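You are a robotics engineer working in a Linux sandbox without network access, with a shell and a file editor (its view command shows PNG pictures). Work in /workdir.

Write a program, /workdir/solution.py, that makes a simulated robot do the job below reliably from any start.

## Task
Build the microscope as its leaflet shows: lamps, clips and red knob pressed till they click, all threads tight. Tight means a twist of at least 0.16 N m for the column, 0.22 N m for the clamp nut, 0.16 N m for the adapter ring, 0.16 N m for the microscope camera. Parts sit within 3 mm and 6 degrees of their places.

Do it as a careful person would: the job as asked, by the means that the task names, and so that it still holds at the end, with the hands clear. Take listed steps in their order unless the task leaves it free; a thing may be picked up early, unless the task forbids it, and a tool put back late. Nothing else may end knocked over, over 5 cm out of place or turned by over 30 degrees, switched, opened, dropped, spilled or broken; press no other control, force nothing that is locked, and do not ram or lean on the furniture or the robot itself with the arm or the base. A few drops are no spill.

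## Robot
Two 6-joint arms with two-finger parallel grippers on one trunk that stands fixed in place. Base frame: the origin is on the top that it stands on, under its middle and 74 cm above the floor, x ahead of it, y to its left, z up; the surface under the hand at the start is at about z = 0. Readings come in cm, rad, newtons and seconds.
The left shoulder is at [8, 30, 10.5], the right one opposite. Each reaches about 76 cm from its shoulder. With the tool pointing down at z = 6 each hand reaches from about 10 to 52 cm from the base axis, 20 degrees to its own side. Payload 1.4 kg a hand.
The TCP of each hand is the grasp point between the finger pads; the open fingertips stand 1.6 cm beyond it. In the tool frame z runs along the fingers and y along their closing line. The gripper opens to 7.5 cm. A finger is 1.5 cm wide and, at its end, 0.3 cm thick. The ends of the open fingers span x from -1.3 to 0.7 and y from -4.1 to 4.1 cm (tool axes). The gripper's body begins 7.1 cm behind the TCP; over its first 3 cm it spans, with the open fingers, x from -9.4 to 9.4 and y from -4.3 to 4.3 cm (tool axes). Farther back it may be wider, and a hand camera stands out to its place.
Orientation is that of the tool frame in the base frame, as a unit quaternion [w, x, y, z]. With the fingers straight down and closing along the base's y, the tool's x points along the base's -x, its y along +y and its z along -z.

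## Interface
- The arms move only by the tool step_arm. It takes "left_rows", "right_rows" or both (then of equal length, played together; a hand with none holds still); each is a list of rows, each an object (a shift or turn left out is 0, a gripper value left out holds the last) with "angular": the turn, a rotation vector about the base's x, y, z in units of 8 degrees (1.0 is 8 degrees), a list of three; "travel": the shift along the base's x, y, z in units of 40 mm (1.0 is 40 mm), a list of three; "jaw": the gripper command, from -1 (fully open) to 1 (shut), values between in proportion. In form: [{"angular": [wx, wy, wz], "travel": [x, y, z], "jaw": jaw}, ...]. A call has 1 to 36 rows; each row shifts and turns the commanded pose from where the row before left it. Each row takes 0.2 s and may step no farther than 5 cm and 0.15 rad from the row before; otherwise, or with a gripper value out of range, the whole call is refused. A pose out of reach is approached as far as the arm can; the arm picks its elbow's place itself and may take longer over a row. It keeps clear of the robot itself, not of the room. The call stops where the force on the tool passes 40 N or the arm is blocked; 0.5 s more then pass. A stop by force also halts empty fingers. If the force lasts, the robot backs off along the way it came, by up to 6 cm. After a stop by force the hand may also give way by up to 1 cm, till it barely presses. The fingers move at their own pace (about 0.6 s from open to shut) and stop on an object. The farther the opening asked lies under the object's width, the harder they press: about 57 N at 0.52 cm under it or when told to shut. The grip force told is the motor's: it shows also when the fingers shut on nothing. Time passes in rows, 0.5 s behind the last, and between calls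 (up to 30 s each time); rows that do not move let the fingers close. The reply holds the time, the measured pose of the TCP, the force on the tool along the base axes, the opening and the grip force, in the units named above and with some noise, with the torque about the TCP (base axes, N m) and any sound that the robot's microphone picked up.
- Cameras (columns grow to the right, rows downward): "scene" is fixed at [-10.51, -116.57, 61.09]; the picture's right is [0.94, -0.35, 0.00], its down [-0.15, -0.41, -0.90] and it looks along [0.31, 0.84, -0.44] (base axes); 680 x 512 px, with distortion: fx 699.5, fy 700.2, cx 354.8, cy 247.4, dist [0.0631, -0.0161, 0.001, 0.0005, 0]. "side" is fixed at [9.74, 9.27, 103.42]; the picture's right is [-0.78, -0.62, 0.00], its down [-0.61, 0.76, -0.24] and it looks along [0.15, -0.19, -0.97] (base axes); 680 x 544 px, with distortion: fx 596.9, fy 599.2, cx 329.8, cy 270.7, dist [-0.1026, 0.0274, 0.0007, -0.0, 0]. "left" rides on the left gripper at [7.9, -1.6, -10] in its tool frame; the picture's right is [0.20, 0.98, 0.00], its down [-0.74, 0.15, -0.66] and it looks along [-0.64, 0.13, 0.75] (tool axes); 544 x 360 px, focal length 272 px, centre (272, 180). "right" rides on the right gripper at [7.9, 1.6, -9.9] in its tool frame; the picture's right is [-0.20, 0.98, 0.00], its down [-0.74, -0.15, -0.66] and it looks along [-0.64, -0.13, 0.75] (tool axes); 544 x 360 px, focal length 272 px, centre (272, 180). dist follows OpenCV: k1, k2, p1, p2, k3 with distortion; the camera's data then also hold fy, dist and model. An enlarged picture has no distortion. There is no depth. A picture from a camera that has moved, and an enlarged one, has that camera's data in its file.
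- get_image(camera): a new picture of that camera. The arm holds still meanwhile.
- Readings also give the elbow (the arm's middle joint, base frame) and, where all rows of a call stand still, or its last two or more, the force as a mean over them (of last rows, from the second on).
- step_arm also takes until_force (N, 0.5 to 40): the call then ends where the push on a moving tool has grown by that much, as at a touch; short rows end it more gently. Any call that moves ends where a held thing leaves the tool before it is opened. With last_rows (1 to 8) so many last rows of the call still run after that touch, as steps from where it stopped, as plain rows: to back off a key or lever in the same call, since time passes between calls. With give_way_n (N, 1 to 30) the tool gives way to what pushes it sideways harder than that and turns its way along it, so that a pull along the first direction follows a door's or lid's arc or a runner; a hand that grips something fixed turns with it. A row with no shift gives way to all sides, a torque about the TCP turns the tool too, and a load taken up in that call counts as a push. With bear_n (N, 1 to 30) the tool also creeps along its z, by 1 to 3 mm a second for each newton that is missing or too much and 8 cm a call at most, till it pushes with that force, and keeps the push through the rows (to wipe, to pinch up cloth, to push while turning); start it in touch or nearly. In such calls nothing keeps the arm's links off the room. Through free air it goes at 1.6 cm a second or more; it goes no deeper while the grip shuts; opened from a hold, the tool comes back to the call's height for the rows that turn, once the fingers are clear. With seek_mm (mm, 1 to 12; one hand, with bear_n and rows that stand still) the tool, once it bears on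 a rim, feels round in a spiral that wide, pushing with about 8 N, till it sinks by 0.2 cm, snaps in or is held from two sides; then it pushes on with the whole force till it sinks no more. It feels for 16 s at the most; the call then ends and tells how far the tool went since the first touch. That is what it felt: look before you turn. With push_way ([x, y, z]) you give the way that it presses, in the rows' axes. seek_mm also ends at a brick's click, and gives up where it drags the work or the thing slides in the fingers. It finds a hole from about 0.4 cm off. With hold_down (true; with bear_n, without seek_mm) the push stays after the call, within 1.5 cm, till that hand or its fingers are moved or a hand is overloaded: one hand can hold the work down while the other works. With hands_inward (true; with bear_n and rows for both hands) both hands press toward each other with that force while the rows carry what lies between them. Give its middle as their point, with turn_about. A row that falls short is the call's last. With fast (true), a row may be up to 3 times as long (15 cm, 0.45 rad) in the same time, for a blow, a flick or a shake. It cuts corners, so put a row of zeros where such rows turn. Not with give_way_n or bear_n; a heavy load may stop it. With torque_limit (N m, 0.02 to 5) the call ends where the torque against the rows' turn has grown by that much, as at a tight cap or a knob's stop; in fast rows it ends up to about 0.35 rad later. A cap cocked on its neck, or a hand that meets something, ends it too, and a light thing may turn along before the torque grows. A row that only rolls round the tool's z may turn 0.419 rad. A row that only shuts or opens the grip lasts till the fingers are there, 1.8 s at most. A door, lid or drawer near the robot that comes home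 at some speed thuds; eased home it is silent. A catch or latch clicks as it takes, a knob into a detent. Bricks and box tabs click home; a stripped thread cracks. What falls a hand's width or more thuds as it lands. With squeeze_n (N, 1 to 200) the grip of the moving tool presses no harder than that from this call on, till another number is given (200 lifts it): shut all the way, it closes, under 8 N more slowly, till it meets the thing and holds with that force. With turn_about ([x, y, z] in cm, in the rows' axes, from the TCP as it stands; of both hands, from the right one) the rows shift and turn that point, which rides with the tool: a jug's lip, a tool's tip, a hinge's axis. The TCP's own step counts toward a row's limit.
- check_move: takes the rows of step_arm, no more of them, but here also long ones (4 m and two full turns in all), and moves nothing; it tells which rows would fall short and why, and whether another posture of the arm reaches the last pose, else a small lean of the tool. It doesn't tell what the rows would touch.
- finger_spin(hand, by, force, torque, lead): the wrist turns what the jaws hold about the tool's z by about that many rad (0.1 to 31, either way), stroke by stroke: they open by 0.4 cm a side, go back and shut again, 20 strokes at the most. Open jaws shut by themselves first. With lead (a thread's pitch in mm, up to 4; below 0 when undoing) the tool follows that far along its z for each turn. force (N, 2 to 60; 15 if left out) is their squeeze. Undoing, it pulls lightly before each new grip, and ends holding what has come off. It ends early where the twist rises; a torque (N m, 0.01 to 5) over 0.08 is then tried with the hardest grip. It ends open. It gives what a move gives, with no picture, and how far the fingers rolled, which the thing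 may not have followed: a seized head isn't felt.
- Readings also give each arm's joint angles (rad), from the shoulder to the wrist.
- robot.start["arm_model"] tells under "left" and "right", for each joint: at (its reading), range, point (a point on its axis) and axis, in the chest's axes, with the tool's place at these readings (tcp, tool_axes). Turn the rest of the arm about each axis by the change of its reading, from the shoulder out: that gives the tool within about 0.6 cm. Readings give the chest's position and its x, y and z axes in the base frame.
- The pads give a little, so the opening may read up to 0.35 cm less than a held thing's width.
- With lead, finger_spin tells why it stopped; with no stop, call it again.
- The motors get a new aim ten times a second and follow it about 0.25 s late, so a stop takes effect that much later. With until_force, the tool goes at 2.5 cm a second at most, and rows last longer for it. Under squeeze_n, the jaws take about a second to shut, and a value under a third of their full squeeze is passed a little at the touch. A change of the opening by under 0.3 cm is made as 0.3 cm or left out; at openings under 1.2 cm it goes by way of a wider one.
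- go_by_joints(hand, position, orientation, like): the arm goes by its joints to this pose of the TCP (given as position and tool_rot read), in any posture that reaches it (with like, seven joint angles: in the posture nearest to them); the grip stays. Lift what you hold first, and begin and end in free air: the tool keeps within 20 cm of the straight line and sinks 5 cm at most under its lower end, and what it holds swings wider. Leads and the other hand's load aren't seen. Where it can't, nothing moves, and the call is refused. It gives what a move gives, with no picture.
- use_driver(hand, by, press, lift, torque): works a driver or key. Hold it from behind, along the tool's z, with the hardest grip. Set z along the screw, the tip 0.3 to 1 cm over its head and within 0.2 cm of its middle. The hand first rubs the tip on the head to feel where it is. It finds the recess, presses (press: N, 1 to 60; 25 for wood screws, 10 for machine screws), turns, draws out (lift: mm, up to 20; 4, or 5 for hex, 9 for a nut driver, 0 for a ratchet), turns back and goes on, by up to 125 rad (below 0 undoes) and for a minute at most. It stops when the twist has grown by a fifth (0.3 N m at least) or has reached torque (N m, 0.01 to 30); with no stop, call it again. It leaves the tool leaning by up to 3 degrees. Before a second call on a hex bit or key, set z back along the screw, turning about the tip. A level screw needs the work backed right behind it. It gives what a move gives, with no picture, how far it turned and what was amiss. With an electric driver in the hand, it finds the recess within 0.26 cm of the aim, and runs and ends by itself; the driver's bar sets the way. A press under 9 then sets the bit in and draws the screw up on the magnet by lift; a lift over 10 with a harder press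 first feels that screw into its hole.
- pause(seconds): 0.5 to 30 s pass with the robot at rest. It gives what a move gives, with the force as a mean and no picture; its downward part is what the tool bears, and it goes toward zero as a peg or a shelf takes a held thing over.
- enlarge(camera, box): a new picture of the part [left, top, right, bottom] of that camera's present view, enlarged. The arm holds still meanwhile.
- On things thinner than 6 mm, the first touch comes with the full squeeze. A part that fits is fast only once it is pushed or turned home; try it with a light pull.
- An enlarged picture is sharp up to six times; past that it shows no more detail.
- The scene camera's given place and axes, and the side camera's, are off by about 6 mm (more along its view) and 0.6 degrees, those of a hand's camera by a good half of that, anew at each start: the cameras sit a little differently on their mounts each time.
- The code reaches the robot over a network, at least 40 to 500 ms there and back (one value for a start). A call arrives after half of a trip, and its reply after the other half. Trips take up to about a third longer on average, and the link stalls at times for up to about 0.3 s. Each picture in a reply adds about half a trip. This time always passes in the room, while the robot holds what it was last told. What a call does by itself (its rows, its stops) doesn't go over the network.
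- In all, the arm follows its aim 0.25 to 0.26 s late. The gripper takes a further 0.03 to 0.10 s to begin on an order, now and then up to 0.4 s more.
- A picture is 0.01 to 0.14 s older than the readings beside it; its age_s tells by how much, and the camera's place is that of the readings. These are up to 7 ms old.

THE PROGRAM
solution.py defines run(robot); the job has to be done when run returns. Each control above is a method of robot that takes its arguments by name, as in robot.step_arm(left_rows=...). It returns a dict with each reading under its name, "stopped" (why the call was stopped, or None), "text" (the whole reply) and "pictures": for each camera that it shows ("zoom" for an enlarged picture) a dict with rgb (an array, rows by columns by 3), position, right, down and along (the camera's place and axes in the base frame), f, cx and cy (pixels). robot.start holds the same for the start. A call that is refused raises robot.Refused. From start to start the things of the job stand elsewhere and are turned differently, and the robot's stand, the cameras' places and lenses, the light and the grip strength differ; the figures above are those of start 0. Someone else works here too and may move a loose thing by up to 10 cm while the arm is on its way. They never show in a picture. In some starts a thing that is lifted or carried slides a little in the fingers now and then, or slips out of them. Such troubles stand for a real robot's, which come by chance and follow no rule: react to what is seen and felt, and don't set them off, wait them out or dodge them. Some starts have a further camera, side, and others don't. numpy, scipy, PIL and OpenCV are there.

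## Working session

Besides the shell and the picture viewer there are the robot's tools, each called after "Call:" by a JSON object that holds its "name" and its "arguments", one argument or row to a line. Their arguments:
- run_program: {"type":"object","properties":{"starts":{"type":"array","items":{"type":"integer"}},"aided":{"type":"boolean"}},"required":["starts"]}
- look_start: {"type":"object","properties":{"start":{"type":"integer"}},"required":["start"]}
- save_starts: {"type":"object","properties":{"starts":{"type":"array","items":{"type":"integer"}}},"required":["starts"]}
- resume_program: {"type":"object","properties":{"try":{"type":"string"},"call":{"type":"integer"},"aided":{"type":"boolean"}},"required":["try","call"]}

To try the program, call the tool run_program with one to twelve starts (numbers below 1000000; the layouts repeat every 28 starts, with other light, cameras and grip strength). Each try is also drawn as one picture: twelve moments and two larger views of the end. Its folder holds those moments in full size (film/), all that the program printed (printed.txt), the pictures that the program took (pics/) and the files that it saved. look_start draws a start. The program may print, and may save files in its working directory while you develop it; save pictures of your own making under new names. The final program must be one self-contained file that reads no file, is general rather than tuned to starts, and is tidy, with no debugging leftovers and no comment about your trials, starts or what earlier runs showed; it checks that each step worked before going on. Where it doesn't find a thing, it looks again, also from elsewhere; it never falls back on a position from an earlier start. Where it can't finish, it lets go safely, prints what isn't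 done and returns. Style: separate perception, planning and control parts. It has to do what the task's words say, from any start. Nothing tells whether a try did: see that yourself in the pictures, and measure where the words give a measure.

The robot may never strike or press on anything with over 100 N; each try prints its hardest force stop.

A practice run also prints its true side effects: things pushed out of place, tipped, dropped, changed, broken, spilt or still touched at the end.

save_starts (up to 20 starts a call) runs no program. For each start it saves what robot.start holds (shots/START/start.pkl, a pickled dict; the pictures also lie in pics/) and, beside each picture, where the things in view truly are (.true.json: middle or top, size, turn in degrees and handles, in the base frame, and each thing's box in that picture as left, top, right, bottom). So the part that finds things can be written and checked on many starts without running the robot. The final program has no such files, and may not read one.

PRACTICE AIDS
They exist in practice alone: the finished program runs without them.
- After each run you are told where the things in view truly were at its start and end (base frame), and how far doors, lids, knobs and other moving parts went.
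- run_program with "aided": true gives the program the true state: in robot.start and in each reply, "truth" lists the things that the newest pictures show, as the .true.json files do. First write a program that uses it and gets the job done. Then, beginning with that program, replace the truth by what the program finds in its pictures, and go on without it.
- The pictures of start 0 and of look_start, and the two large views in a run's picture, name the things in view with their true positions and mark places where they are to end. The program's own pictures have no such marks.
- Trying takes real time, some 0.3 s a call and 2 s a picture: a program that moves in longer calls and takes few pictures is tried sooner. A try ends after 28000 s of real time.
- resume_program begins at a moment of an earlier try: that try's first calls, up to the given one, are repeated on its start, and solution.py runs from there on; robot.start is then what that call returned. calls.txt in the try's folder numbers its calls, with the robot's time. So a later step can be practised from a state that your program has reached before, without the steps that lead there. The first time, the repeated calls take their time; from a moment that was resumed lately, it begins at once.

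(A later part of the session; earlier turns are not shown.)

```bash
cd /workdir && cat src/m_build.py src/l_screw.py
```

```text
from l_screw import *

# =====================================================================================
# The job, part 3: the order of things, and what to do when a step has not come off.
# =====================================================================================


class Builder(Handler):
    def __init__(self, robot, belief=None):
        super().__init__(robot, belief)
        self.done, self.eased = [], 0.0

    def build(self):
        self.persist(self.survey)
        for name in PARTS:
            self.persist(self.install, name)
            self.done.append(name)
            checkpoint(self, name)
        self.persist(self.stand_back)

    def install(self, name):
        self.find_all()
        self.allow_settling()
        if self.belief.parent[name] != PARTS[name].host:
            putting = self.fetch(name)
            self.deliver(self.load, putting)
        self.finish(name)

    def finish(self, name):
        """Do what is left to do with a part that is on its host."""
        if PARTS[name].thread and name not in self.screwed:
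            {"column": self.screw, "nut": self.clamp, "adapter": self.run_on, "camera": self.ratchet}[name](name)
            self.screwed.add(name)
        for _ in range(3):
            if not self.is_home(name):
                self.set_right(name)
        if not self.is_home(name):
            raise Trouble(f"the {name} is not home")
        self.settle_down(name)
        if name in ("camera", "monitor"):
            self.secure((1.1 if name == "camera" else 1.45) * DEG)

    def stand_back(self):
        for hand in SIDE:
            self.park(hand)

    # ---------------------------------------------------------------- parts on their hosts

    def is_home(self, name):
        part, miss = PARTS[name], self.miss_of(name)
        return miss[2] < 0.25 and abs(miss[5]) < 3 * DEG and (part.joint != "click" or name in self.clicked)

    def set_right(self, name):
        """Take hold of a part on its host again, to turn it, lower it or press it home."""
        log("REDO", name)
        self.set_home(self.take_in_place(name, self.holds_in_place(name)))

    def settle_down(self, name):
        """Take a part to be on its seat, turned as it was last seen."""
        local = self.rest_of(name) @ upright(0, 0, 0, yaw_of(inv(PARTS[name].seat) @ self.belief.local[name]))
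        self.belief.put(name, local, spread((0.04, 0.04, 0.06), (0.7, 0.7, shows_yaw(name))), PARTS[name].host)

    def allow_settling(self):
        """Parts that lie loosely on the microscope may have shifted a little."""
        for name in self.done:
            if PARTS[name].joint == "loose":
                self.belief.loosen(name, spread(0.02, (0.4, 0.4, 0.6 * shows_yaw(name))))

    # ---------------------------------------------------------------- threads

    def screw(self, name):
        screwing = Screwing(self, name)
        screwing.tighten()
        screwing.leave()

    def clamp(self, name):
        self.screw(name)
        self.clamped, self.eased = True, 0.0
        for clamped in (*ARMS, "washer"):
            self.settle_down(clamped)

    def run_on(self, name):
        """Run the adapter down till the lens turns along; it is drawn tight together with the camera."""
        screwing = Screwing(self, name)
        screwing.run_down(-0.05, 4.3)
        screwing.leave()

    def ratchet(self, name):
        ratchet = Ratchet(self, name)
        ratchet.run_down(-0.05, 4.3 if self.miss_of(name)[2] > 0.1 else 1.5)
        ratchet.tighten()
        ratchet.face_front()
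        ratchet.leave()

    # ---------------------------------------------------------------- the three arms on the column

    def measure_arms(self):
        """Measure against the base how those of the arms are turned that are not held."""
        belief, arms = self.belief, [name for name in ARMS if self.belief.parent[name] == "base"]
        for name in arms:
            self.settle_down(name)
        self.allow_creep(2.0)
        points = np.vstack([points_of(name, belief.place(name))[::3] for name in ("base", "column", *arms)])
        for asides in ((0.45, 1.4), (1.4, 0.45)):
            for hand, aside in zip(SIDE, asides):
                front = belief.place("base")[:3, :3] @ unit((-aside * SIDE[hand], -1, 0.9))
                self.view_from(hand, points, 28, lambda way: 5 * np.linalg.norm(way - front), belief.arm_things(OTHER[hand]))
                self.survey_site(hand, None, points)
            doubts = {name: np.sqrt(belief.doubt(name, "base")[5, 5]) for name in arms}
            log("ARMS", np.array([self.miss_of(name)[5] for name in arms]) / DEG, np.array([*doubts.values()]) / DEG)
            if max(doubts.values()) < 0.33 * DEG:
                break
        if max(doubts.values()) > DEG:
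            raise Missing(max(doubts, key=doubts.get))
        return {name: self.miss_of(name)[5] for name in arms}

    def swing(self, name, yaw=0.0):
        """Turn a clamped arm to a yaw."""
        log("SWING", name, yaw / DEG)
        load = self.take_in_place(name, self.holds_in_place(name), yaw)
        for held in (load, self.steadied, load) if self.steadied else (load,):
            self.square_up(held)
        self.set_down_in_place(load)

    def true_arms(self, within):
        """The arms creep round the column when they are worked on.  Under the nut they turn as one, unless one is held."""
        for attempt in range(5):
            yaws = self.measure_arms()
            low, high = min(yaws.values()), max(yaws.values())
            if max(-low, high) < within + 0.1 * attempt * DEG:
                return
            self.eased += max(0, -yaws["screen bracket"])
            anchors = anchorings(self.belief, self.planner) if high - low > 1.2 * within else []
            if not anchors:
                self.swing("focus arm", yaws["focus arm"] - (low + high) / 2)
                continue
            self.steady(anchors)
            for name in ("focus arm", "lamp bracket"):
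                if abs(self.measure_arms()[name]) > 0.7 * within:
                    self.swing(name)
            self.let_be()
        raise Trouble("the arms don't stay true")

    def secure(self, within):
        """Turning the arms back may ease the nut, and tightening the nut drags the arms along."""
        self.true_arms(within)
        if self.eased > 8 * DEG:
            self.clamp("nut")
            self.true_arms(within)

    # ---------------------------------------------------------------- when a step has not come off

    def free_load(self, load):
        """Draw a held part out of its fit, or tell that it has left the hand."""
        arm, miss = self.arms[load.hand], load.miss()
        in_fit = np.hypot(*miss[:2]) < 1.0 and miss[2] < load.part.depth + 0.5
        if abs(arm.shut() + 0.15 - load.grip.width) > 0.6:
            if in_fit:
                self.belief.put(load.name, *self.landing(load))
            else:
                self.belief.hang(load.name, None)
            self.load, arm.weight = None, 0.0
            return False
        if load.name in self.done or self.has_clicked(load):
            self.set_down_in_place(load)
        elif in_fit:
            with suppress(Trouble):
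                arm.line(load.swung(load.part.depth + 1.2), step=0.5)
        return True

    def clear_hands(self):
        self.swept, self.busy = [], set()
        self.let_be()
        for hand, arm in self.arms.items():
            if not self.belief.held(hand):
                arm.relax()
                if arm.reply.get(hand + "_finger_force", 0) > 5:
                    arm.open(min(self.belief.opening[hand] + 1.2, OPEN))
                self.withdraw(hand)

    def recover(self, trouble):
        """Get the hands clear and the belief right again."""
        belief, load = self.belief, self.load
        missing = trouble.name if isinstance(trouble, Missing) else None
        if load is not None and not self.free_load(load):
            missing = load.name
        self.clear_hands()
        if missing and belief.root(missing) not in SIDE:
            for name in reversed(belief.lineage(missing)):
                if name in PARTS and belief.parent[name] is None or not self.relocate(name):
                    return self.find_again(name)
        elif isinstance(trouble, NoWay):
            for hand in filter(self.may_move, SIDE):
                with suppress(NoWay):
                    self.park(hand)

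    def persist(self, step, *arguments):
        last = None
        for self.attempt in range(8):
            try:
                if last:
                    self.recover(last)
                return step(*arguments)
            except (Trouble, np.linalg.LinAlgError) as trouble:
                log("TROUBLE", trouble)
                checkpoint(self, "trouble")
                last = trouble
        raise last

    def lay_down(self):
        """Put whatever is in a hand on a free spot of the table."""
        if self.load is not None and self.free_load(self.load) and self.load is not None:
            for _, way in self.planner(self.load.name).resting_places(self.load.taking(), self.free_spots(self.load.name))[:1]:
                self.put_aside(self.load, way.place)

    def give_up(self, trouble):
        for step in (self.lay_down, self.clear_hands, self.stand_back):
            with suppress(Trouble):
                step()
        print(f"Stopped: {trouble}. Not done: {', '.join(name for name in PARTS if name not in self.done) or 'standing back'}.")


def run(robot):
    builder = Builder(robot)
    try:
        builder.build()
        print("The microscope is built.")
    except (Trouble, np.linalg.LinAlgError) as trouble:
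        builder.give_up(trouble)
from k_job import *

# =====================================================================================
# The job, part 2: threads.
# =====================================================================================


class Screwing:
    """One hand at a part on its thread, turning it stroke by stroke; at is the hand's angle along the stroke."""

    def __init__(self, crew, name):
        self.crew, self.belief, self.name, self.thread = crew, crew.belief, name, PARTS[name].thread
        self.on_lens, self.twists = "lens" in self.belief.lineage(name), []
        self.turning = self.prepare(*self.choose())
        self.arm, self.at, self.turned = crew.arms[self.turning.hand], self.turning.length / 2, 0.0
        log("TURN", name, self.arm.hand, self.turning.lean / DEG, self.turning.length / DEG, self.turning.grip.tip)
        room = crew.room(self.arm.hand, other_arm=not crew.may_move(OTHER[self.arm.hand]))
        self.hover = way_out(room, self.arc(self.at)[0], self.turning.body)
        if self.hover is None:
            raise NoWay(f"no way to the {name}")
        self.arm.open(self.turning.grip.round_about)
        crew.go(self.arm.hand, self.arm.posture(self.hover), self.turning.arc(0, self.turning.length)[::3])
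        crew.eyes.measure_all(crew.eyes.picture(self.arm.hand))
        if not self.look() and not crew.confirm(name, OTHER[self.arm.hand]):
            raise Missing(name)
        self.arm.line(self.arc(self.at)[0])

    def choose(self):
        """How one hand is to turn the part, and how the other one is to hold what would turn along."""
        belief, name, drags = self.belief, self.name, self.thread.drags
        ways = [way for _, way in steadied_turnings(belief, name)] if drags else [(t, None) for t in turnings(belief, name)]
        for turning, taking in ways[:25]:
            stops = [(turning, turning.tool(turning.length / 2, 0.1))]
            stops += [(taking, belief.place(drags) @ taking.hold)] if drags else []
            if all(way_out(self.crew.room(way.hand, other_arm=False), tool, way.body) is not None for way, tool in stops):
                return turning, taking
        raise NoWay(f"no way to turn the {name}")

    def prepare(self, turning, taking):
        if taking:
            self.crew.steady([(0, taking)])
        return turning

    @property
    def height(self):
        return self.crew.miss_of(self.name)[2]

    def arc(self, end):
        return self.turning.arc(self.at, end, self.height)[1:]

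    def look(self):
        foot = points_of(self.name, self.belief.place(self.name) @ upright(0, 0, -1), (-1, 5.5))
        return self.crew.inspect(self.arm.hand, self.name, foot)

    def square(self, angle):
        """The first angle from a given one on at which the fingers meet the part's faces squarely."""
        if is_round(self.name):
            return angle
        yaw = yaw_of(inv(PARTS[self.name].seat) @ self.belief.local[self.name])
        return angle + (self.turning.first - angle - yaw + 3 * DEG) % (np.pi / 2) - 3 * DEG

    def reach_back(self, start):
        """Swing the open hand to where the next stroke can begin."""
        for opening in (self.turning.grip.round_about, None):
            goal = self.square(start)
            if opening or abs(goal - self.at) > 2 * DEG:
                self.arm.line(*self.arc(goal), step=1.9, opening=opening)
                self.at = goal
                self.look()

    def steered(self, tools):
        """Strokes on the lens tend to swing the focus arm round the column: lean against that on the way."""
        if not self.on_lens or self.crew.busy:
            return tools
        swing = np.clip(1.5 * ARM_LENGTH * self.crew.miss_of("focus arm")[5], -0.8, 0.8)
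        aside = swing * self.belief.place("focus arm")[:3, 0]
        return [shifted(tool, -aside * min(1, (len(tools) - 1 - i) / 2)) for i, tool in enumerate(tools)]

    def turn(self, end, squeeze):
        """Grip the part if need be, and turn it; tells the twist at the end, or None if the fingers came off."""
        arm, belief, angle = self.arm, self.belief, end - self.at
        grip = dict(opening=0, squeeze_n=squeeze) if belief.opening[arm.hand] > self.turning.grip.width + 0.4 else {}
        try:
            arm.line(*self.steered(self.arc(end)), push=2, step=1.9, rest=1, **grip)
            twist = np.sign(angle) * arm.twist(belief.place(self.name)[:3, 3])
        except Trouble:
            twist, short = None, rotvec(arm.tool @ inv(self.turning.tool(end)))[2]
            end, angle = end - short, angle - short
        self.at, self.turned = end, self.turned + max(angle, 0.1)
        belief.local[self.name] = belief.local[self.name] @ upright(0, 0, 0, -angle)
        belief.loosen(self.name, spread((0.008, 0.008, 0.04 * abs(angle)), (0.2, 0.2, 5 * shows_yaw(self.name))))
        belief.loosen("base", in_plane(belief.place("base"), 0.01, 0.05, 0, 0))
        self.crew.allow_creep(0.8 if self.on_lens else 0.35)
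        self.twists.append(twist or 0.0)
        log("turn", angle / DEG, twist, arm.force, self.crew.miss_of("focus arm")[5] / DEG if self.on_lens else 0.0, self.height, belief.opening[arm.hand])
        return twist

    def stroke(self, squeeze, most=np.inf):
        """One stroke, in short pieces where it may meet a firm seat; tells the twist at its end."""
        self.reach_back(max(0, (self.turning.length - most) / 2) if is_round(self.name) else 0)
        end, wary = min(self.turning.length, self.at + most), self.height < 0.17 and not self.on_lens
        for angle in np.linspace(self.at, end, 2 + int((end - self.at) / (36 * DEG)) * wary)[1:]:
            twist = self.turn(angle, squeeze)
            if twist is None or twist > 0.24:
                break
        return twist or 0.0

    def run_down(self, height, turns=9.0):
        """Turn till the part is down to a height or meets with a twist; tells whether it came to that."""
        goal = self.turned + 2 * np.pi * turns
        while self.turned < goal:
            if self.height < height or self.stroke(self.thread.squeeze) > 0.24:
                return True
        return False

    def tighten(self):
        """Turn on till a fresh grip, too, meets with more than the twist that is asked for and the arm's own friction."""
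        squeeze = self.thread.squeeze
        for _ in range(8):
            if not self.run_down(-np.inf):
                raise Trouble(f"the {self.name} turns without getting tight")
            twist = self.stroke(squeeze, 25 * DEG)
            friction = np.clip(np.median(self.twists[:5]), 0.03, 0.15)
            if max(twist - 0.2, np.mean(self.twists[-4:]) - friction - 0.06) > self.thread.tight:
                return
            squeeze = min(squeeze * (1.25 if twist > 0.2 else 1), 200)
        raise Trouble(f"the {self.name} doesn't get tight")

    def leave(self):
        self.arm.line(*self.arc(self.turning.length / 2), step=1.9, opening=self.turning.grip.round_about)
        self.look()
        self.arm.line(self.hover)
        self.crew.let_be()


class Ratchet(Screwing):
    """A hand at the camera, whose lens lies loosely in its arm.

    While the other hand holds the lens, a turn of the camera draws both threads between them tight; while it doesn't,
    all three parts turn together."""

    def prepare(self, turning, taking):
        self.pinch, self.holder = taking, self.crew.arms[taking.hand]
        self.low = turning.whole.first - turning.first
        self.high = self.low + turning.length
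        log("RATCHET", self.low / DEG, self.high / DEG, taking.lean / DEG, taking.heading / DEG)
        return turning.whole

    def pull(self):
        """One stroke against the held lens, in short pieces; tells the greatest twist."""
        most = 0.0
        for angle in np.linspace(self.low, self.high, 2 + int((self.high - self.low) / (10 * DEG)))[1:]:
            twist = self.turn(angle, self.thread.squeeze)
            most = max(most, twist or 0.0)
            if twist is None or most > self.thread.tight + 0.2:
                break
        self.arm.relax()
        return most

    def tighten(self):
        """Pull till two strokes running meet with more than the twist asked for and the arm's own friction."""
        crew, squeeze, twists = self.crew, self.thread.squeeze, []
        self.reach_back(max(0, self.low - np.pi / 2))
        self.turn(self.low, squeeze)
        crew.busy.add(self.arm.hand)
        crew.close_on(self.thread.drags, [(0, self.pinch)], squeeze)
        while len(twists) < 8:
            twists.append(self.pull())
            self.holder.open(self.pinch.grip.ajar)
            if len(twists) > 1 and min(twists[-2:]) > self.thread.tight + 0.2:
                return self.dismiss_holder()
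            self.turn(self.low, squeeze)
            squeeze *= 1.2 if 0.2 < twists[-1] <= self.thread.tight + 0.2 else 1
            crew.shut_on(self.thread.drags, self.pinch, squeeze)
        raise Trouble(f"the {self.name} doesn't get tight")

    def dismiss_holder(self):
        self.holder.relax()
        self.holder.open(self.pinch.grip.opening)
        self.crew.withdraw(self.holder.hand)
        self.crew.park(self.holder.hand, [self.arm.posture(tool) for tool in self.turning.arc(0, self.turning.length)[::3]])
        self.crew.busy.clear()

    def face_front(self):
        """Turn the camera till it is square with the base."""
        for _ in range(6):
            self.reach_back(0)
            askew = self.crew.yaw_on_base(self.name)
            log("askew", askew / DEG)
            if abs(askew) < 1.5 * DEG:
                break
            self.turn(min((self.at + askew + 4 * DEG) % np.pi - 4 * DEG, self.turning.length), self.thread.squeeze)
```

```bash
cd /workdir && cat src/i_control.py src/j_crew.py
```

```text
from h_grasp import *

# =====================================================================================
# Control: the arms' moves.  Poses are true ones and are turned into readings here.
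# =====================================================================================

STIFFNESS = np.array([80.0, 80.0, 80.0, 10.0, 10.0, 10.0])
MOST_TRIM = np.array([0.9, 0.9, 1.3, 0.05, 0.05, 0.05])


def offset(a, b):
    """Shift and turn from pose b to pose a, along the base's axes."""
    return np.r_[a[:3, 3] - b[:3, 3], rotvec(a[:3, :3] @ b[:3, :3].T)]


def row(a, b):
    return {"travel": ((b[:3, 3] - a[:3, 3]) / 4).tolist(),
            "angular": (rotvec(b[:3, :3] @ a[:3, :3].T) / (8 * DEG)).tolist()}


def in_steps(poses, step, turn):
    """The poses, filled in so that each lies within a step and a turn of the one before."""
    fine = poses[:1]
    for a, b in zip(poses, poses[1:]):
        distance, angle = gap(a, b)
        count = int(max(distance / step, angle / min(turn, 0.145))) + 1
        fine += [blend(a, b, (i + 1) / count) for i in range(count)]
    return fine


class Arm:
    """The joints are springs: aim is the pose that they pull toward, trim makes up for their friction."""

    def __init__(self, robot, belief, hand):
        self.robot, self.belief, self.hand, self.error = robot, belief, hand, belief.errors[hand]
        self.reply, self.clicks = None, 0
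        self.read(robot.start)
        self.aim, self.trim, self.weight = self.reading, np.zeros(6), 0.0

    def read(self, reply):
        self.reply = reply
        self.clicks += bool(re.search(r"heard:.*(snap|click)", reply["text"]))
        for hand in SIDE:
            if hand + "_joint angles" in reply:
                self.belief.read_joints(hand, np.delete(reply[hand + "_joint angles"], 2))
                self.belief.opening[hand] = float(np.clip(reply[hand + "_finger_gap"], 0, OPEN))

    @property
    def joints(self):
        return self.error.true_joints()

    @property
    def tool(self):
        return self.belief.place(self.hand)

    @property
    def reading(self):
        return chain(self.hand, self.error.q)[0]

    @property
    def force(self):
        return np.array(self.reply.get(self.hand + "_mean force", self.reply[self.hand + "_ft_force"]))

    def twist(self, about):
        """The torque (N m) that resists a clockwise turn about an upright axis through a point."""
        return self.reply[self.hand + "_ft_torque"][2] + np.cross(self.tool[:3, 3] - about, self.reply[self.hand + "_ft_force"])[2] / 100

    def aim_for(self, q, push=0.0):
        """The aim that brings the arm to a posture and has it push straight down there (N)."""
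        q = self.error.read_joints(q) + (push - self.weight) * weight_torques(self.hand, q) / STIFFNESS
        aim = chain(self.hand, q)[0]
        trimmed = joints_for(self.hand, pose(aim[:3, 3] + self.trim[:3], rot(self.trim[3:]) @ aim[:3, :3]))
        return chain(self.hand, np.clip(q if trimmed is None else trimmed, JOINT_LOW + 0.005, JOINT_HIGH - 0.005))[0]

    def send(self, aims, step=4.8, turn=0.145, rest=0, opening=None, **options):
        """Set the fingers and lead the aim through some poses; tells why the arm was stopped, or None."""
        aims = in_steps([self.aim, *aims], step, turn)
        aims = aims[:opening is not None] + aims + aims[-1:] * rest
        for first in range(0, len(aims) - 1, 36):
            some = aims[first:first + 37]
            rows = [row(a, b) for a, b in zip(some, some[1:])]
            if opening is not None and first == 0:
                rows[0] = {"jaw": float(1 - 2 * opening / OPEN)}
            try:
                self.read(self.robot.step_arm(**{self.hand + "_rows": rows}, **options))
            except self.robot.Refused as refusal:
                return f"the move was refused ({refusal})"
            self.aim = some[-1]
            if self.reply["stopped"]:
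                self.aim, self.trim = self.reading, np.zeros(6)
                return self.reply["stopped"]
            short = re.search(r"out of reach.*?row (\d+): (.*?); short by ([\d.]+) cm and ([\d.]+) rad", self.reply["text"])
            if short:
                last, asked = some[int(short[1]) - 1:int(short[1]) + 1]
                distance, angle = gap(last, asked)
                self.aim = blend(asked, last, min(1, (float(short[3]) + 20 * float(short[4])) / (distance + 20 * angle + 1e-6)))
                return short[2]
        return None

    def follow(self, path, room, body):
        """Go along a path of postures, slowly where there is little room."""
        aims, pace, self.trim = [], 0.8, np.zeros(6)
        for a, b in zip(path, path[1:]):
            length, s = room.sweep(a, b, body), 0.0
            turn = sum(gap(*[chain(self.hand, a + t * (b - a))[0] for t in ts])[1] for ts in ((0, 0.5), (0.5, 1)))
            while s < 1:
                clear = room.clearance(a + s * (b - a), body, 4.0)
                pace = np.clip(min(pace + 1.0, 0.7 + 0.9 * clear, 1.0 + 0.6 * (1 - s) * length), 0.8, 4.0)
                s = min(1.0, s + min(pace / length, 0.12 / (turn + 1e-6)))
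                aims.append(self.aim_for(a + s * (b - a)))
        return self.send(aims)

    def go(self, goal, room, rounds=3):
        """Go to a posture by a free path.  Where an empty hand comes to rest tells where the robot truly aims."""
        body = room.body()
        stopped = self.follow(room.path(self.joints, goal, body, rounds), room, body)
        if stopped:
            raise (NoWay if "other arm" in stopped else Trouble)(f"the {self.hand} arm was stopped on its way: {stopped}")
        if not self.belief.held(self.hand):
            self.aim = blend(self.aim, self.reading, 0.5)

    def posture(self, tool):
        q = joints_for(self.hand, tool)
        if q is None:
            raise Trouble(f"out of the {self.hand} arm's reach")
        return q

    def line(self, *tools, step=1.0, push=0.0, **options):
        """Go straight through some tool poses."""
        stopped = self.send([self.aim_for(self.posture(tool), push) for tool in tools], step, 0.08 * step, **options)
        if stopped:
            raise Trouble(f"the {self.hand} hand was stopped: {stopped}")

    def correct(self, tool, gain=0.9):
        """Aim beyond a pose by as much as friction has kept the arm from it."""
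        self.trim = np.zeros(6)
        trim = offset(self.aim, self.aim_for(self.joints)) - (1 - gain) * offset(tool, self.tool)
        self.trim = np.clip(trim, -MOST_TRIM, MOST_TRIM)
        self.line(tool, step=0.7)

    def relax(self):
        """Stop pushing and bearing, and stay."""
        self.weight, self.trim = 0.0, np.zeros(6)
        self.send([self.aim_for(self.joints)], step=1.2)

    def wiggle(self, tool, radius, push):
        circle = [radius * np.array([np.cos(a), np.sin(a), 0]) for a in np.arange(13) * np.pi / 3]
        self.line(*[shifted(tool, by) for by in circle], tool, push=push, rest=1)

    def settle(self, tool, within=0.1, tries=3, skew=0.8 * DEG):
        self.line(tool, step=0.7)
        for _ in range(tries):
            distance, angle = gap(self.tool, tool)
            if distance > within or angle > skew:
                self.correct(tool)

    def bear(self, q, start, end):
        """Raise or lower the downward push that the arm makes in a posture."""
        pushes = np.linspace(start, end, 2 + int(abs(end - start) / 2.5))[1:]
        return self.send([self.aim_for(q, push) for push in pushes], rest=3)

    def open(self, opening):
        if abs(opening - self.belief.opening[self.hand]) > 0.15:
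            self.send([], opening=opening)

    def shut(self, force=200):
        self.send([], opening=0, squeeze_n=force)
        return self.belief.opening[self.hand]
from i_control import *

# =====================================================================================
# Control, part 2: the two arms together, getting about and looking.
# =====================================================================================

TRAY_ZONE = Shape(box((31, 50), (-43, -22), (9, 21), BLACK))
SURVEY = (("left", (33, -9), 1.0), ("left", (38, 12), 1.0), ("left", (20, 8), 1.0), ("left", (22, 26), 1.0),
          ("left", (30, -8), 0.6), ("right", (33, -13), 1.0), ("right", (32, -27), 1.0), ("right", (34, -42), 1.0))
SHOW = np.array([1, 1, 1, 57.3, 57.3, 57.3])


def log(*words):
    pass


def checkpoint(*words):
    pass


class Missing(Trouble):
    """A thing that is not where it was thought to be."""

    def __init__(self, name):
        super().__init__(f"the {name} is not where it should be")
        self.name = name


class Quest:
    """What is known of a thing that is sought: its possible poses and area, and shapes to keep clear of meanwhile."""

    def __init__(self, poses, area, ghosts=()):
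        self.poses, self.area, self.ghosts = poses, area, ghosts


def rest_postures(hand):
    """Postures that are out of the way, swung out farther and farther."""
    tool = pose(arm_foot(hand) + (19, 5 * SIDE[hand], 21), tool_turn(15 * DEG * SIDE[hand], 24 * DEG))
    return [joints_for(hand, turned(tool, EZ * SIDE[hand] * angle * DEG, arm_foot(hand))) for angle in (0, 25, 50, 75)]


def points_of(name, place, heights=(-np.inf, np.inf)):
    """Some points on a part, between two heights on it."""
    skin = shape_of(name).skin(1.0)
    skin = skin[(skin[:, 2] > heights[0]) & (skin[:, 2] < heights[1])]
    return apply(place, skin[thinned(len(skin), 60)])


class Crew:
    def __init__(self, robot, belief=None):
        self.belief = belief or Belief()
        self.eyes = Eyes(robot, self.belief)
        self.arms = {hand: Arm(robot, self.belief, hand) for hand in SIDE}
        self.sought = {name: Quest(laid_out(name), KIT_AREA) for name in ON_TABLE}
        self.sought["tray"].ghosts = [(TRAY_ZONE, np.eye(4))]
        self.swept, self.busy, self.bench = [], set(), None

    def room(self, hand, extra=(), **options):
        """As long as something is sought, the hand keeps above the tallest part."""
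        ghosts = [ghost for quest in self.sought.values() for ghost in quest.ghosts]
        return Room(self.belief, hand, extra=[*extra, *ghosts], level=9.7 if self.sought else 0, **options)

    def may_move(self, hand):
        return hand not in self.busy and not self.belief.held(hand)

    def rise(self, arm):
        """Up from the start pose, straight at first, leaning out as the wrist needs it."""
        tool = arm.tool
        across = np.cross(EZ, unit((tool[:3, 3] - arm_foot(arm.hand)) * (1, 1, 0)))
        stages = [(tool[2, 3] + 2.5, 3), (18, 13)] + [(25.5, 29)] * (arm.hand == "right")
        raised = [(shifted(tool, EZ * (z - tool[2, 3])), lean) for z, lean in stages]
        arm.line(*[turned(t, -across * lean * DEG, t[:3, 3]) for t, lean in raised], step=1.5)

    def park(self, hand, stops=(None,)):
        """Rest an arm well away from some postures of the other one."""
        def apart(q):
            return min(5.0, *[arms_apart(self.belief, {hand: q, OTHER[hand]: stop}) for stop in stops])

        self.arms[hand].go(max(rest_postures(hand), key=apart), self.room(hand))

    def go(self, hand, q, later=()):
        """Move one arm, and first the other one out of its way, also for the tool poses that come later."""
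        arm, other = self.arms[hand], OTHER[hand]
        stops = [q] + [arm.posture(tool) for tool in later]
        if self.may_move(other) and any(arms_apart(self.belief, {hand: s, other: None}) < 4.5 for s in stops):
            self.park(other, stops)
        try:
            arm.go(q, self.room(hand))
        except NoWay:
            if self.may_move(other):
                self.park(other, [*stops, *np.linspace(arm.joints, q, 3)])
            arm.go(q, self.room(hand, apart=2.5))

    def keep_free(self, hand, tools):
        """Keep the other arm out of the space that this one is about to use."""
        arm = self.arms[hand]
        self.swept = [thing for tool in tools for thing in self.belief.arm_things(hand, arm.posture(tool))]

    def withdraw(self, hand, extra=()):
        """Draw a hand straight away from whatever it is close to."""
        arm, room = self.arms[hand], self.room(hand, extra, apart=0.5)
        if room.clearance(arm.joints, room.body()) < 1.2:
            away = way_out(room, arm.tool, room.body())
            with suppress(Trouble):
                arm.line(shifted(arm.tool, -2.5 * arm.tool[:3, 2]) if away is None else away)

    # ---------------------------------------------------------------- finding things

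    def view_from(self, hand, points, distance, dislike, things=()):
        """Take a free hand to the best viewpoint for some points that it can get to."""
        arm, room = self.arms[hand], self.room(hand, swept=self.swept, apart=4.0)
        for _, q in zip(range(10 * self.may_move(hand)), viewpoints(room, points, distance, dislike, things)):
            with suppress(NoWay):
                if effort(q, arm.joints) > 3:
                    arm.go(q, self.room(hand), 1)
                return

    def look_at(self, spot, distance, steepness, hand, sure=0.6):
        """Look for things round a spot on the table."""
        other = OTHER[hand]
        if self.may_move(other) and np.linalg.norm(self.arms[other].tool[:2, 3] - spot[:2]) < 22:
            self.park(other)
        self.view_from(hand, [spot], distance, lambda way: 4 * abs(steepness - way[2]))
        self.look_round(hand, sure)

    def look_round(self, hand, sure=0.6):
        """Look for all that is sought; a smaller thing in the very place of a find was a piece of that one."""
        belief, view = self.belief, self.eyes.picture(hand)
        self.eyes.measure_fingers(view)
        self.eyes.measure_all(view)
        for name, quest in list(self.sought.items()):
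            if name == "base" or belief.knows("base"):
                if self.eyes.search(view, name, quest.poses, quest.area, 0.47 if name == "tray" else sure):
                    log("found", name, untwist(belief.place(name)) * SHOW)
                    del self.sought[name]
                    for other in belief.clashing(shape_of(name), belief.place(name)):
                        if other != name and other in PARTS and belief.parent[other] is None:
                            log("mistaken", other)
                            belief.forget(other)
                            self.sought[other] = Quest((laid_out if self.bench is None else any_way)(other), quest.area)
                    if belief.riders(name):
                        self.eyes.measure_all(view)

    def survey(self):
        for arm in self.arms.values():
            if arm.tool[2, 3] < 17:
                self.rise(arm)
        for hand, spot, steepness in SURVEY:
            self.look_at(np.array([*spot, 0]), 30, steepness, hand)
        self.find_all()
        self.bench = np.array([self.belief.place(name)[:2, 3] for name in self.belief.names()])

    def free_spots(self, name):
        """Spots on the part of the table where the kit was laid out, those between a part and the base first."""
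        edges = ConvexHull(self.bench).equations
        spots = np.mgrid[16:45:4, -30:27:4].reshape(2, -1).T
        spots = spots[(spots @ edges[:, :2].T + edges[:, 2]).max(1) < 0]
        return spots[np.argsort(np.linalg.norm(spots - 0.5 * self.belief.place(name)[:2, 3] - (13, -3), axis=1))]

    def find(self, name):
        """Look for a thing that is not known: first where there is a hint of it, then all over the table."""
        spots = [np.array([x, y, 0]) for y in (24, 8, -8, -24, -40) for x in (22, 38)]
        steepness = cycle((0.8, 0.95, 0.65))
        for sure in (0.6, 0.53, 0.47):
            left, followed = list(spots), []
            while left and name in self.sought:
                spot = self.eyes.hints.pop(name, (0, None))[1]
                if spot is None or sum(np.linalg.norm(spot - old) < 3 for old in followed) >= 2:
                    spot = left.pop(0)
                followed.append(spot)
                log("looking for", name, spot)
                hands = sorted(SIDE, key=lambda hand: (not self.may_move(hand), -SIDE[hand] * (spot[1] + 5)))
                self.look_at(spot, 22 + shape_of(name).reach, next(steepness), hands[0], sure)
        if name in self.sought:
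            raise Trouble(f"the {name} is not to be found")

    def find_all(self):
        for _ in range(2 * len(self.sought)):
            if self.sought:
                self.find(next(iter(self.sought)))

    def find_again(self, name):
        """Look for a thing that has been moved or has fallen, first round the place where it was."""
        belief = self.belief
        was = apply(belief.place(name), shape_of(name).middle) * (1, 1, 0)
        tall = [name, *belief.riders(name)] if belief.parent[name] or belief.riders(name) else []
        self.sought[name] = Quest(any_way(name), TABLE_AREA, [(shape_of(thing), belief.place(thing)) for thing in tall])
        self.eyes.hints[name] = 0.3, was
        belief.forget(name)
        self.look_round(min(SIDE, key=lambda hand: np.linalg.norm(self.arms[hand].tool[:3, 3] - was)))
        self.find_all()

    # ---------------------------------------------------------------- measuring things

    def survey_site(self, hand, name, points):
        """A picture enlarged round some points, in which the parts in place, but for one, have been measured."""
        belief, view = self.belief, self.eyes.close_up(hand, points)
        for other in belief.names():
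            if other != name and belief.root(other) == "base":
                self.eyes.measure(view, other, 0.6)
        return view

    def inspect(self, hand, name, points):
        view = self.survey_site(hand, name, points)
        fit = self.eyes.measure(view, name, 0.55)
        return fit.sound or fit.count > 60 and self.eyes.measure_widely(view, name)

    def confirm(self, name, hand):
        """Whether a thing is about where it should be, as seen by a hand's camera that is brought to look."""
        points = points_of(name, self.belief.place(name))
        if self.sees(hand, name, points) < 0.5:
            self.watch(hand, name, points, height=0.7)
        return self.inspect(hand, name, points)

    def relocate(self, name):
        """Whether a thing is about where it should be, as seen from any of several sides."""
        points, tried = points_of(name, self.belief.place(name)), []
        for hand in 2 * sorted(SIDE, key=lambda hand: -SIDE[hand] * points[0, 1]):
            self.watch(hand, name, points, tried, 0.65)
            if self.inspect(hand, name, points):
                return True
        return False

    def sees(self, hand, name, points):
        """The share of some points on a part that a hand's camera sees from where it is."""
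        belief = self.belief
        eye, local = belief.place(hand + " eye")[:3, 3], apply(inv(belief.place(hand + " eye")), points)
        inside = (np.abs(FOCAL * local[:, :2]) < PICTURE / 2 * local[:, 2:]).all(1) & (local[:, 2] < 32)
        things = belief.things([name]) + belief.hand_things(hand) + belief.arm_things(OTHER[hand])
        return inside.mean() * share_seen(eye, points, things)

    def watch(self, hand, name, points, tried=None, height=0.4):
        """Bring a hand's camera to see some points across the other camera's line of sight, from a side not tried."""
        belief, middle, tried = self.belief, np.mean(points, axis=0), [] if tried is None else tried
        first = unit(belief.place(OTHER[hand] + " eye")[:3, 3] - middle)

        def dislike(way):
            return 3 * (way @ first) ** 2 + 2 * abs(way[2] - height) + sum(15 * max(0, way @ old - 0.8) for old in tried)

        self.view_from(hand, points, 20, dislike, belief.things([name]) + belief.arm_things(OTHER[hand]))
        tried.append(unit(belief.place(hand + " eye")[:3, 3] - middle))
        self.eyes.measure_all(self.eyes.picture(hand))
```

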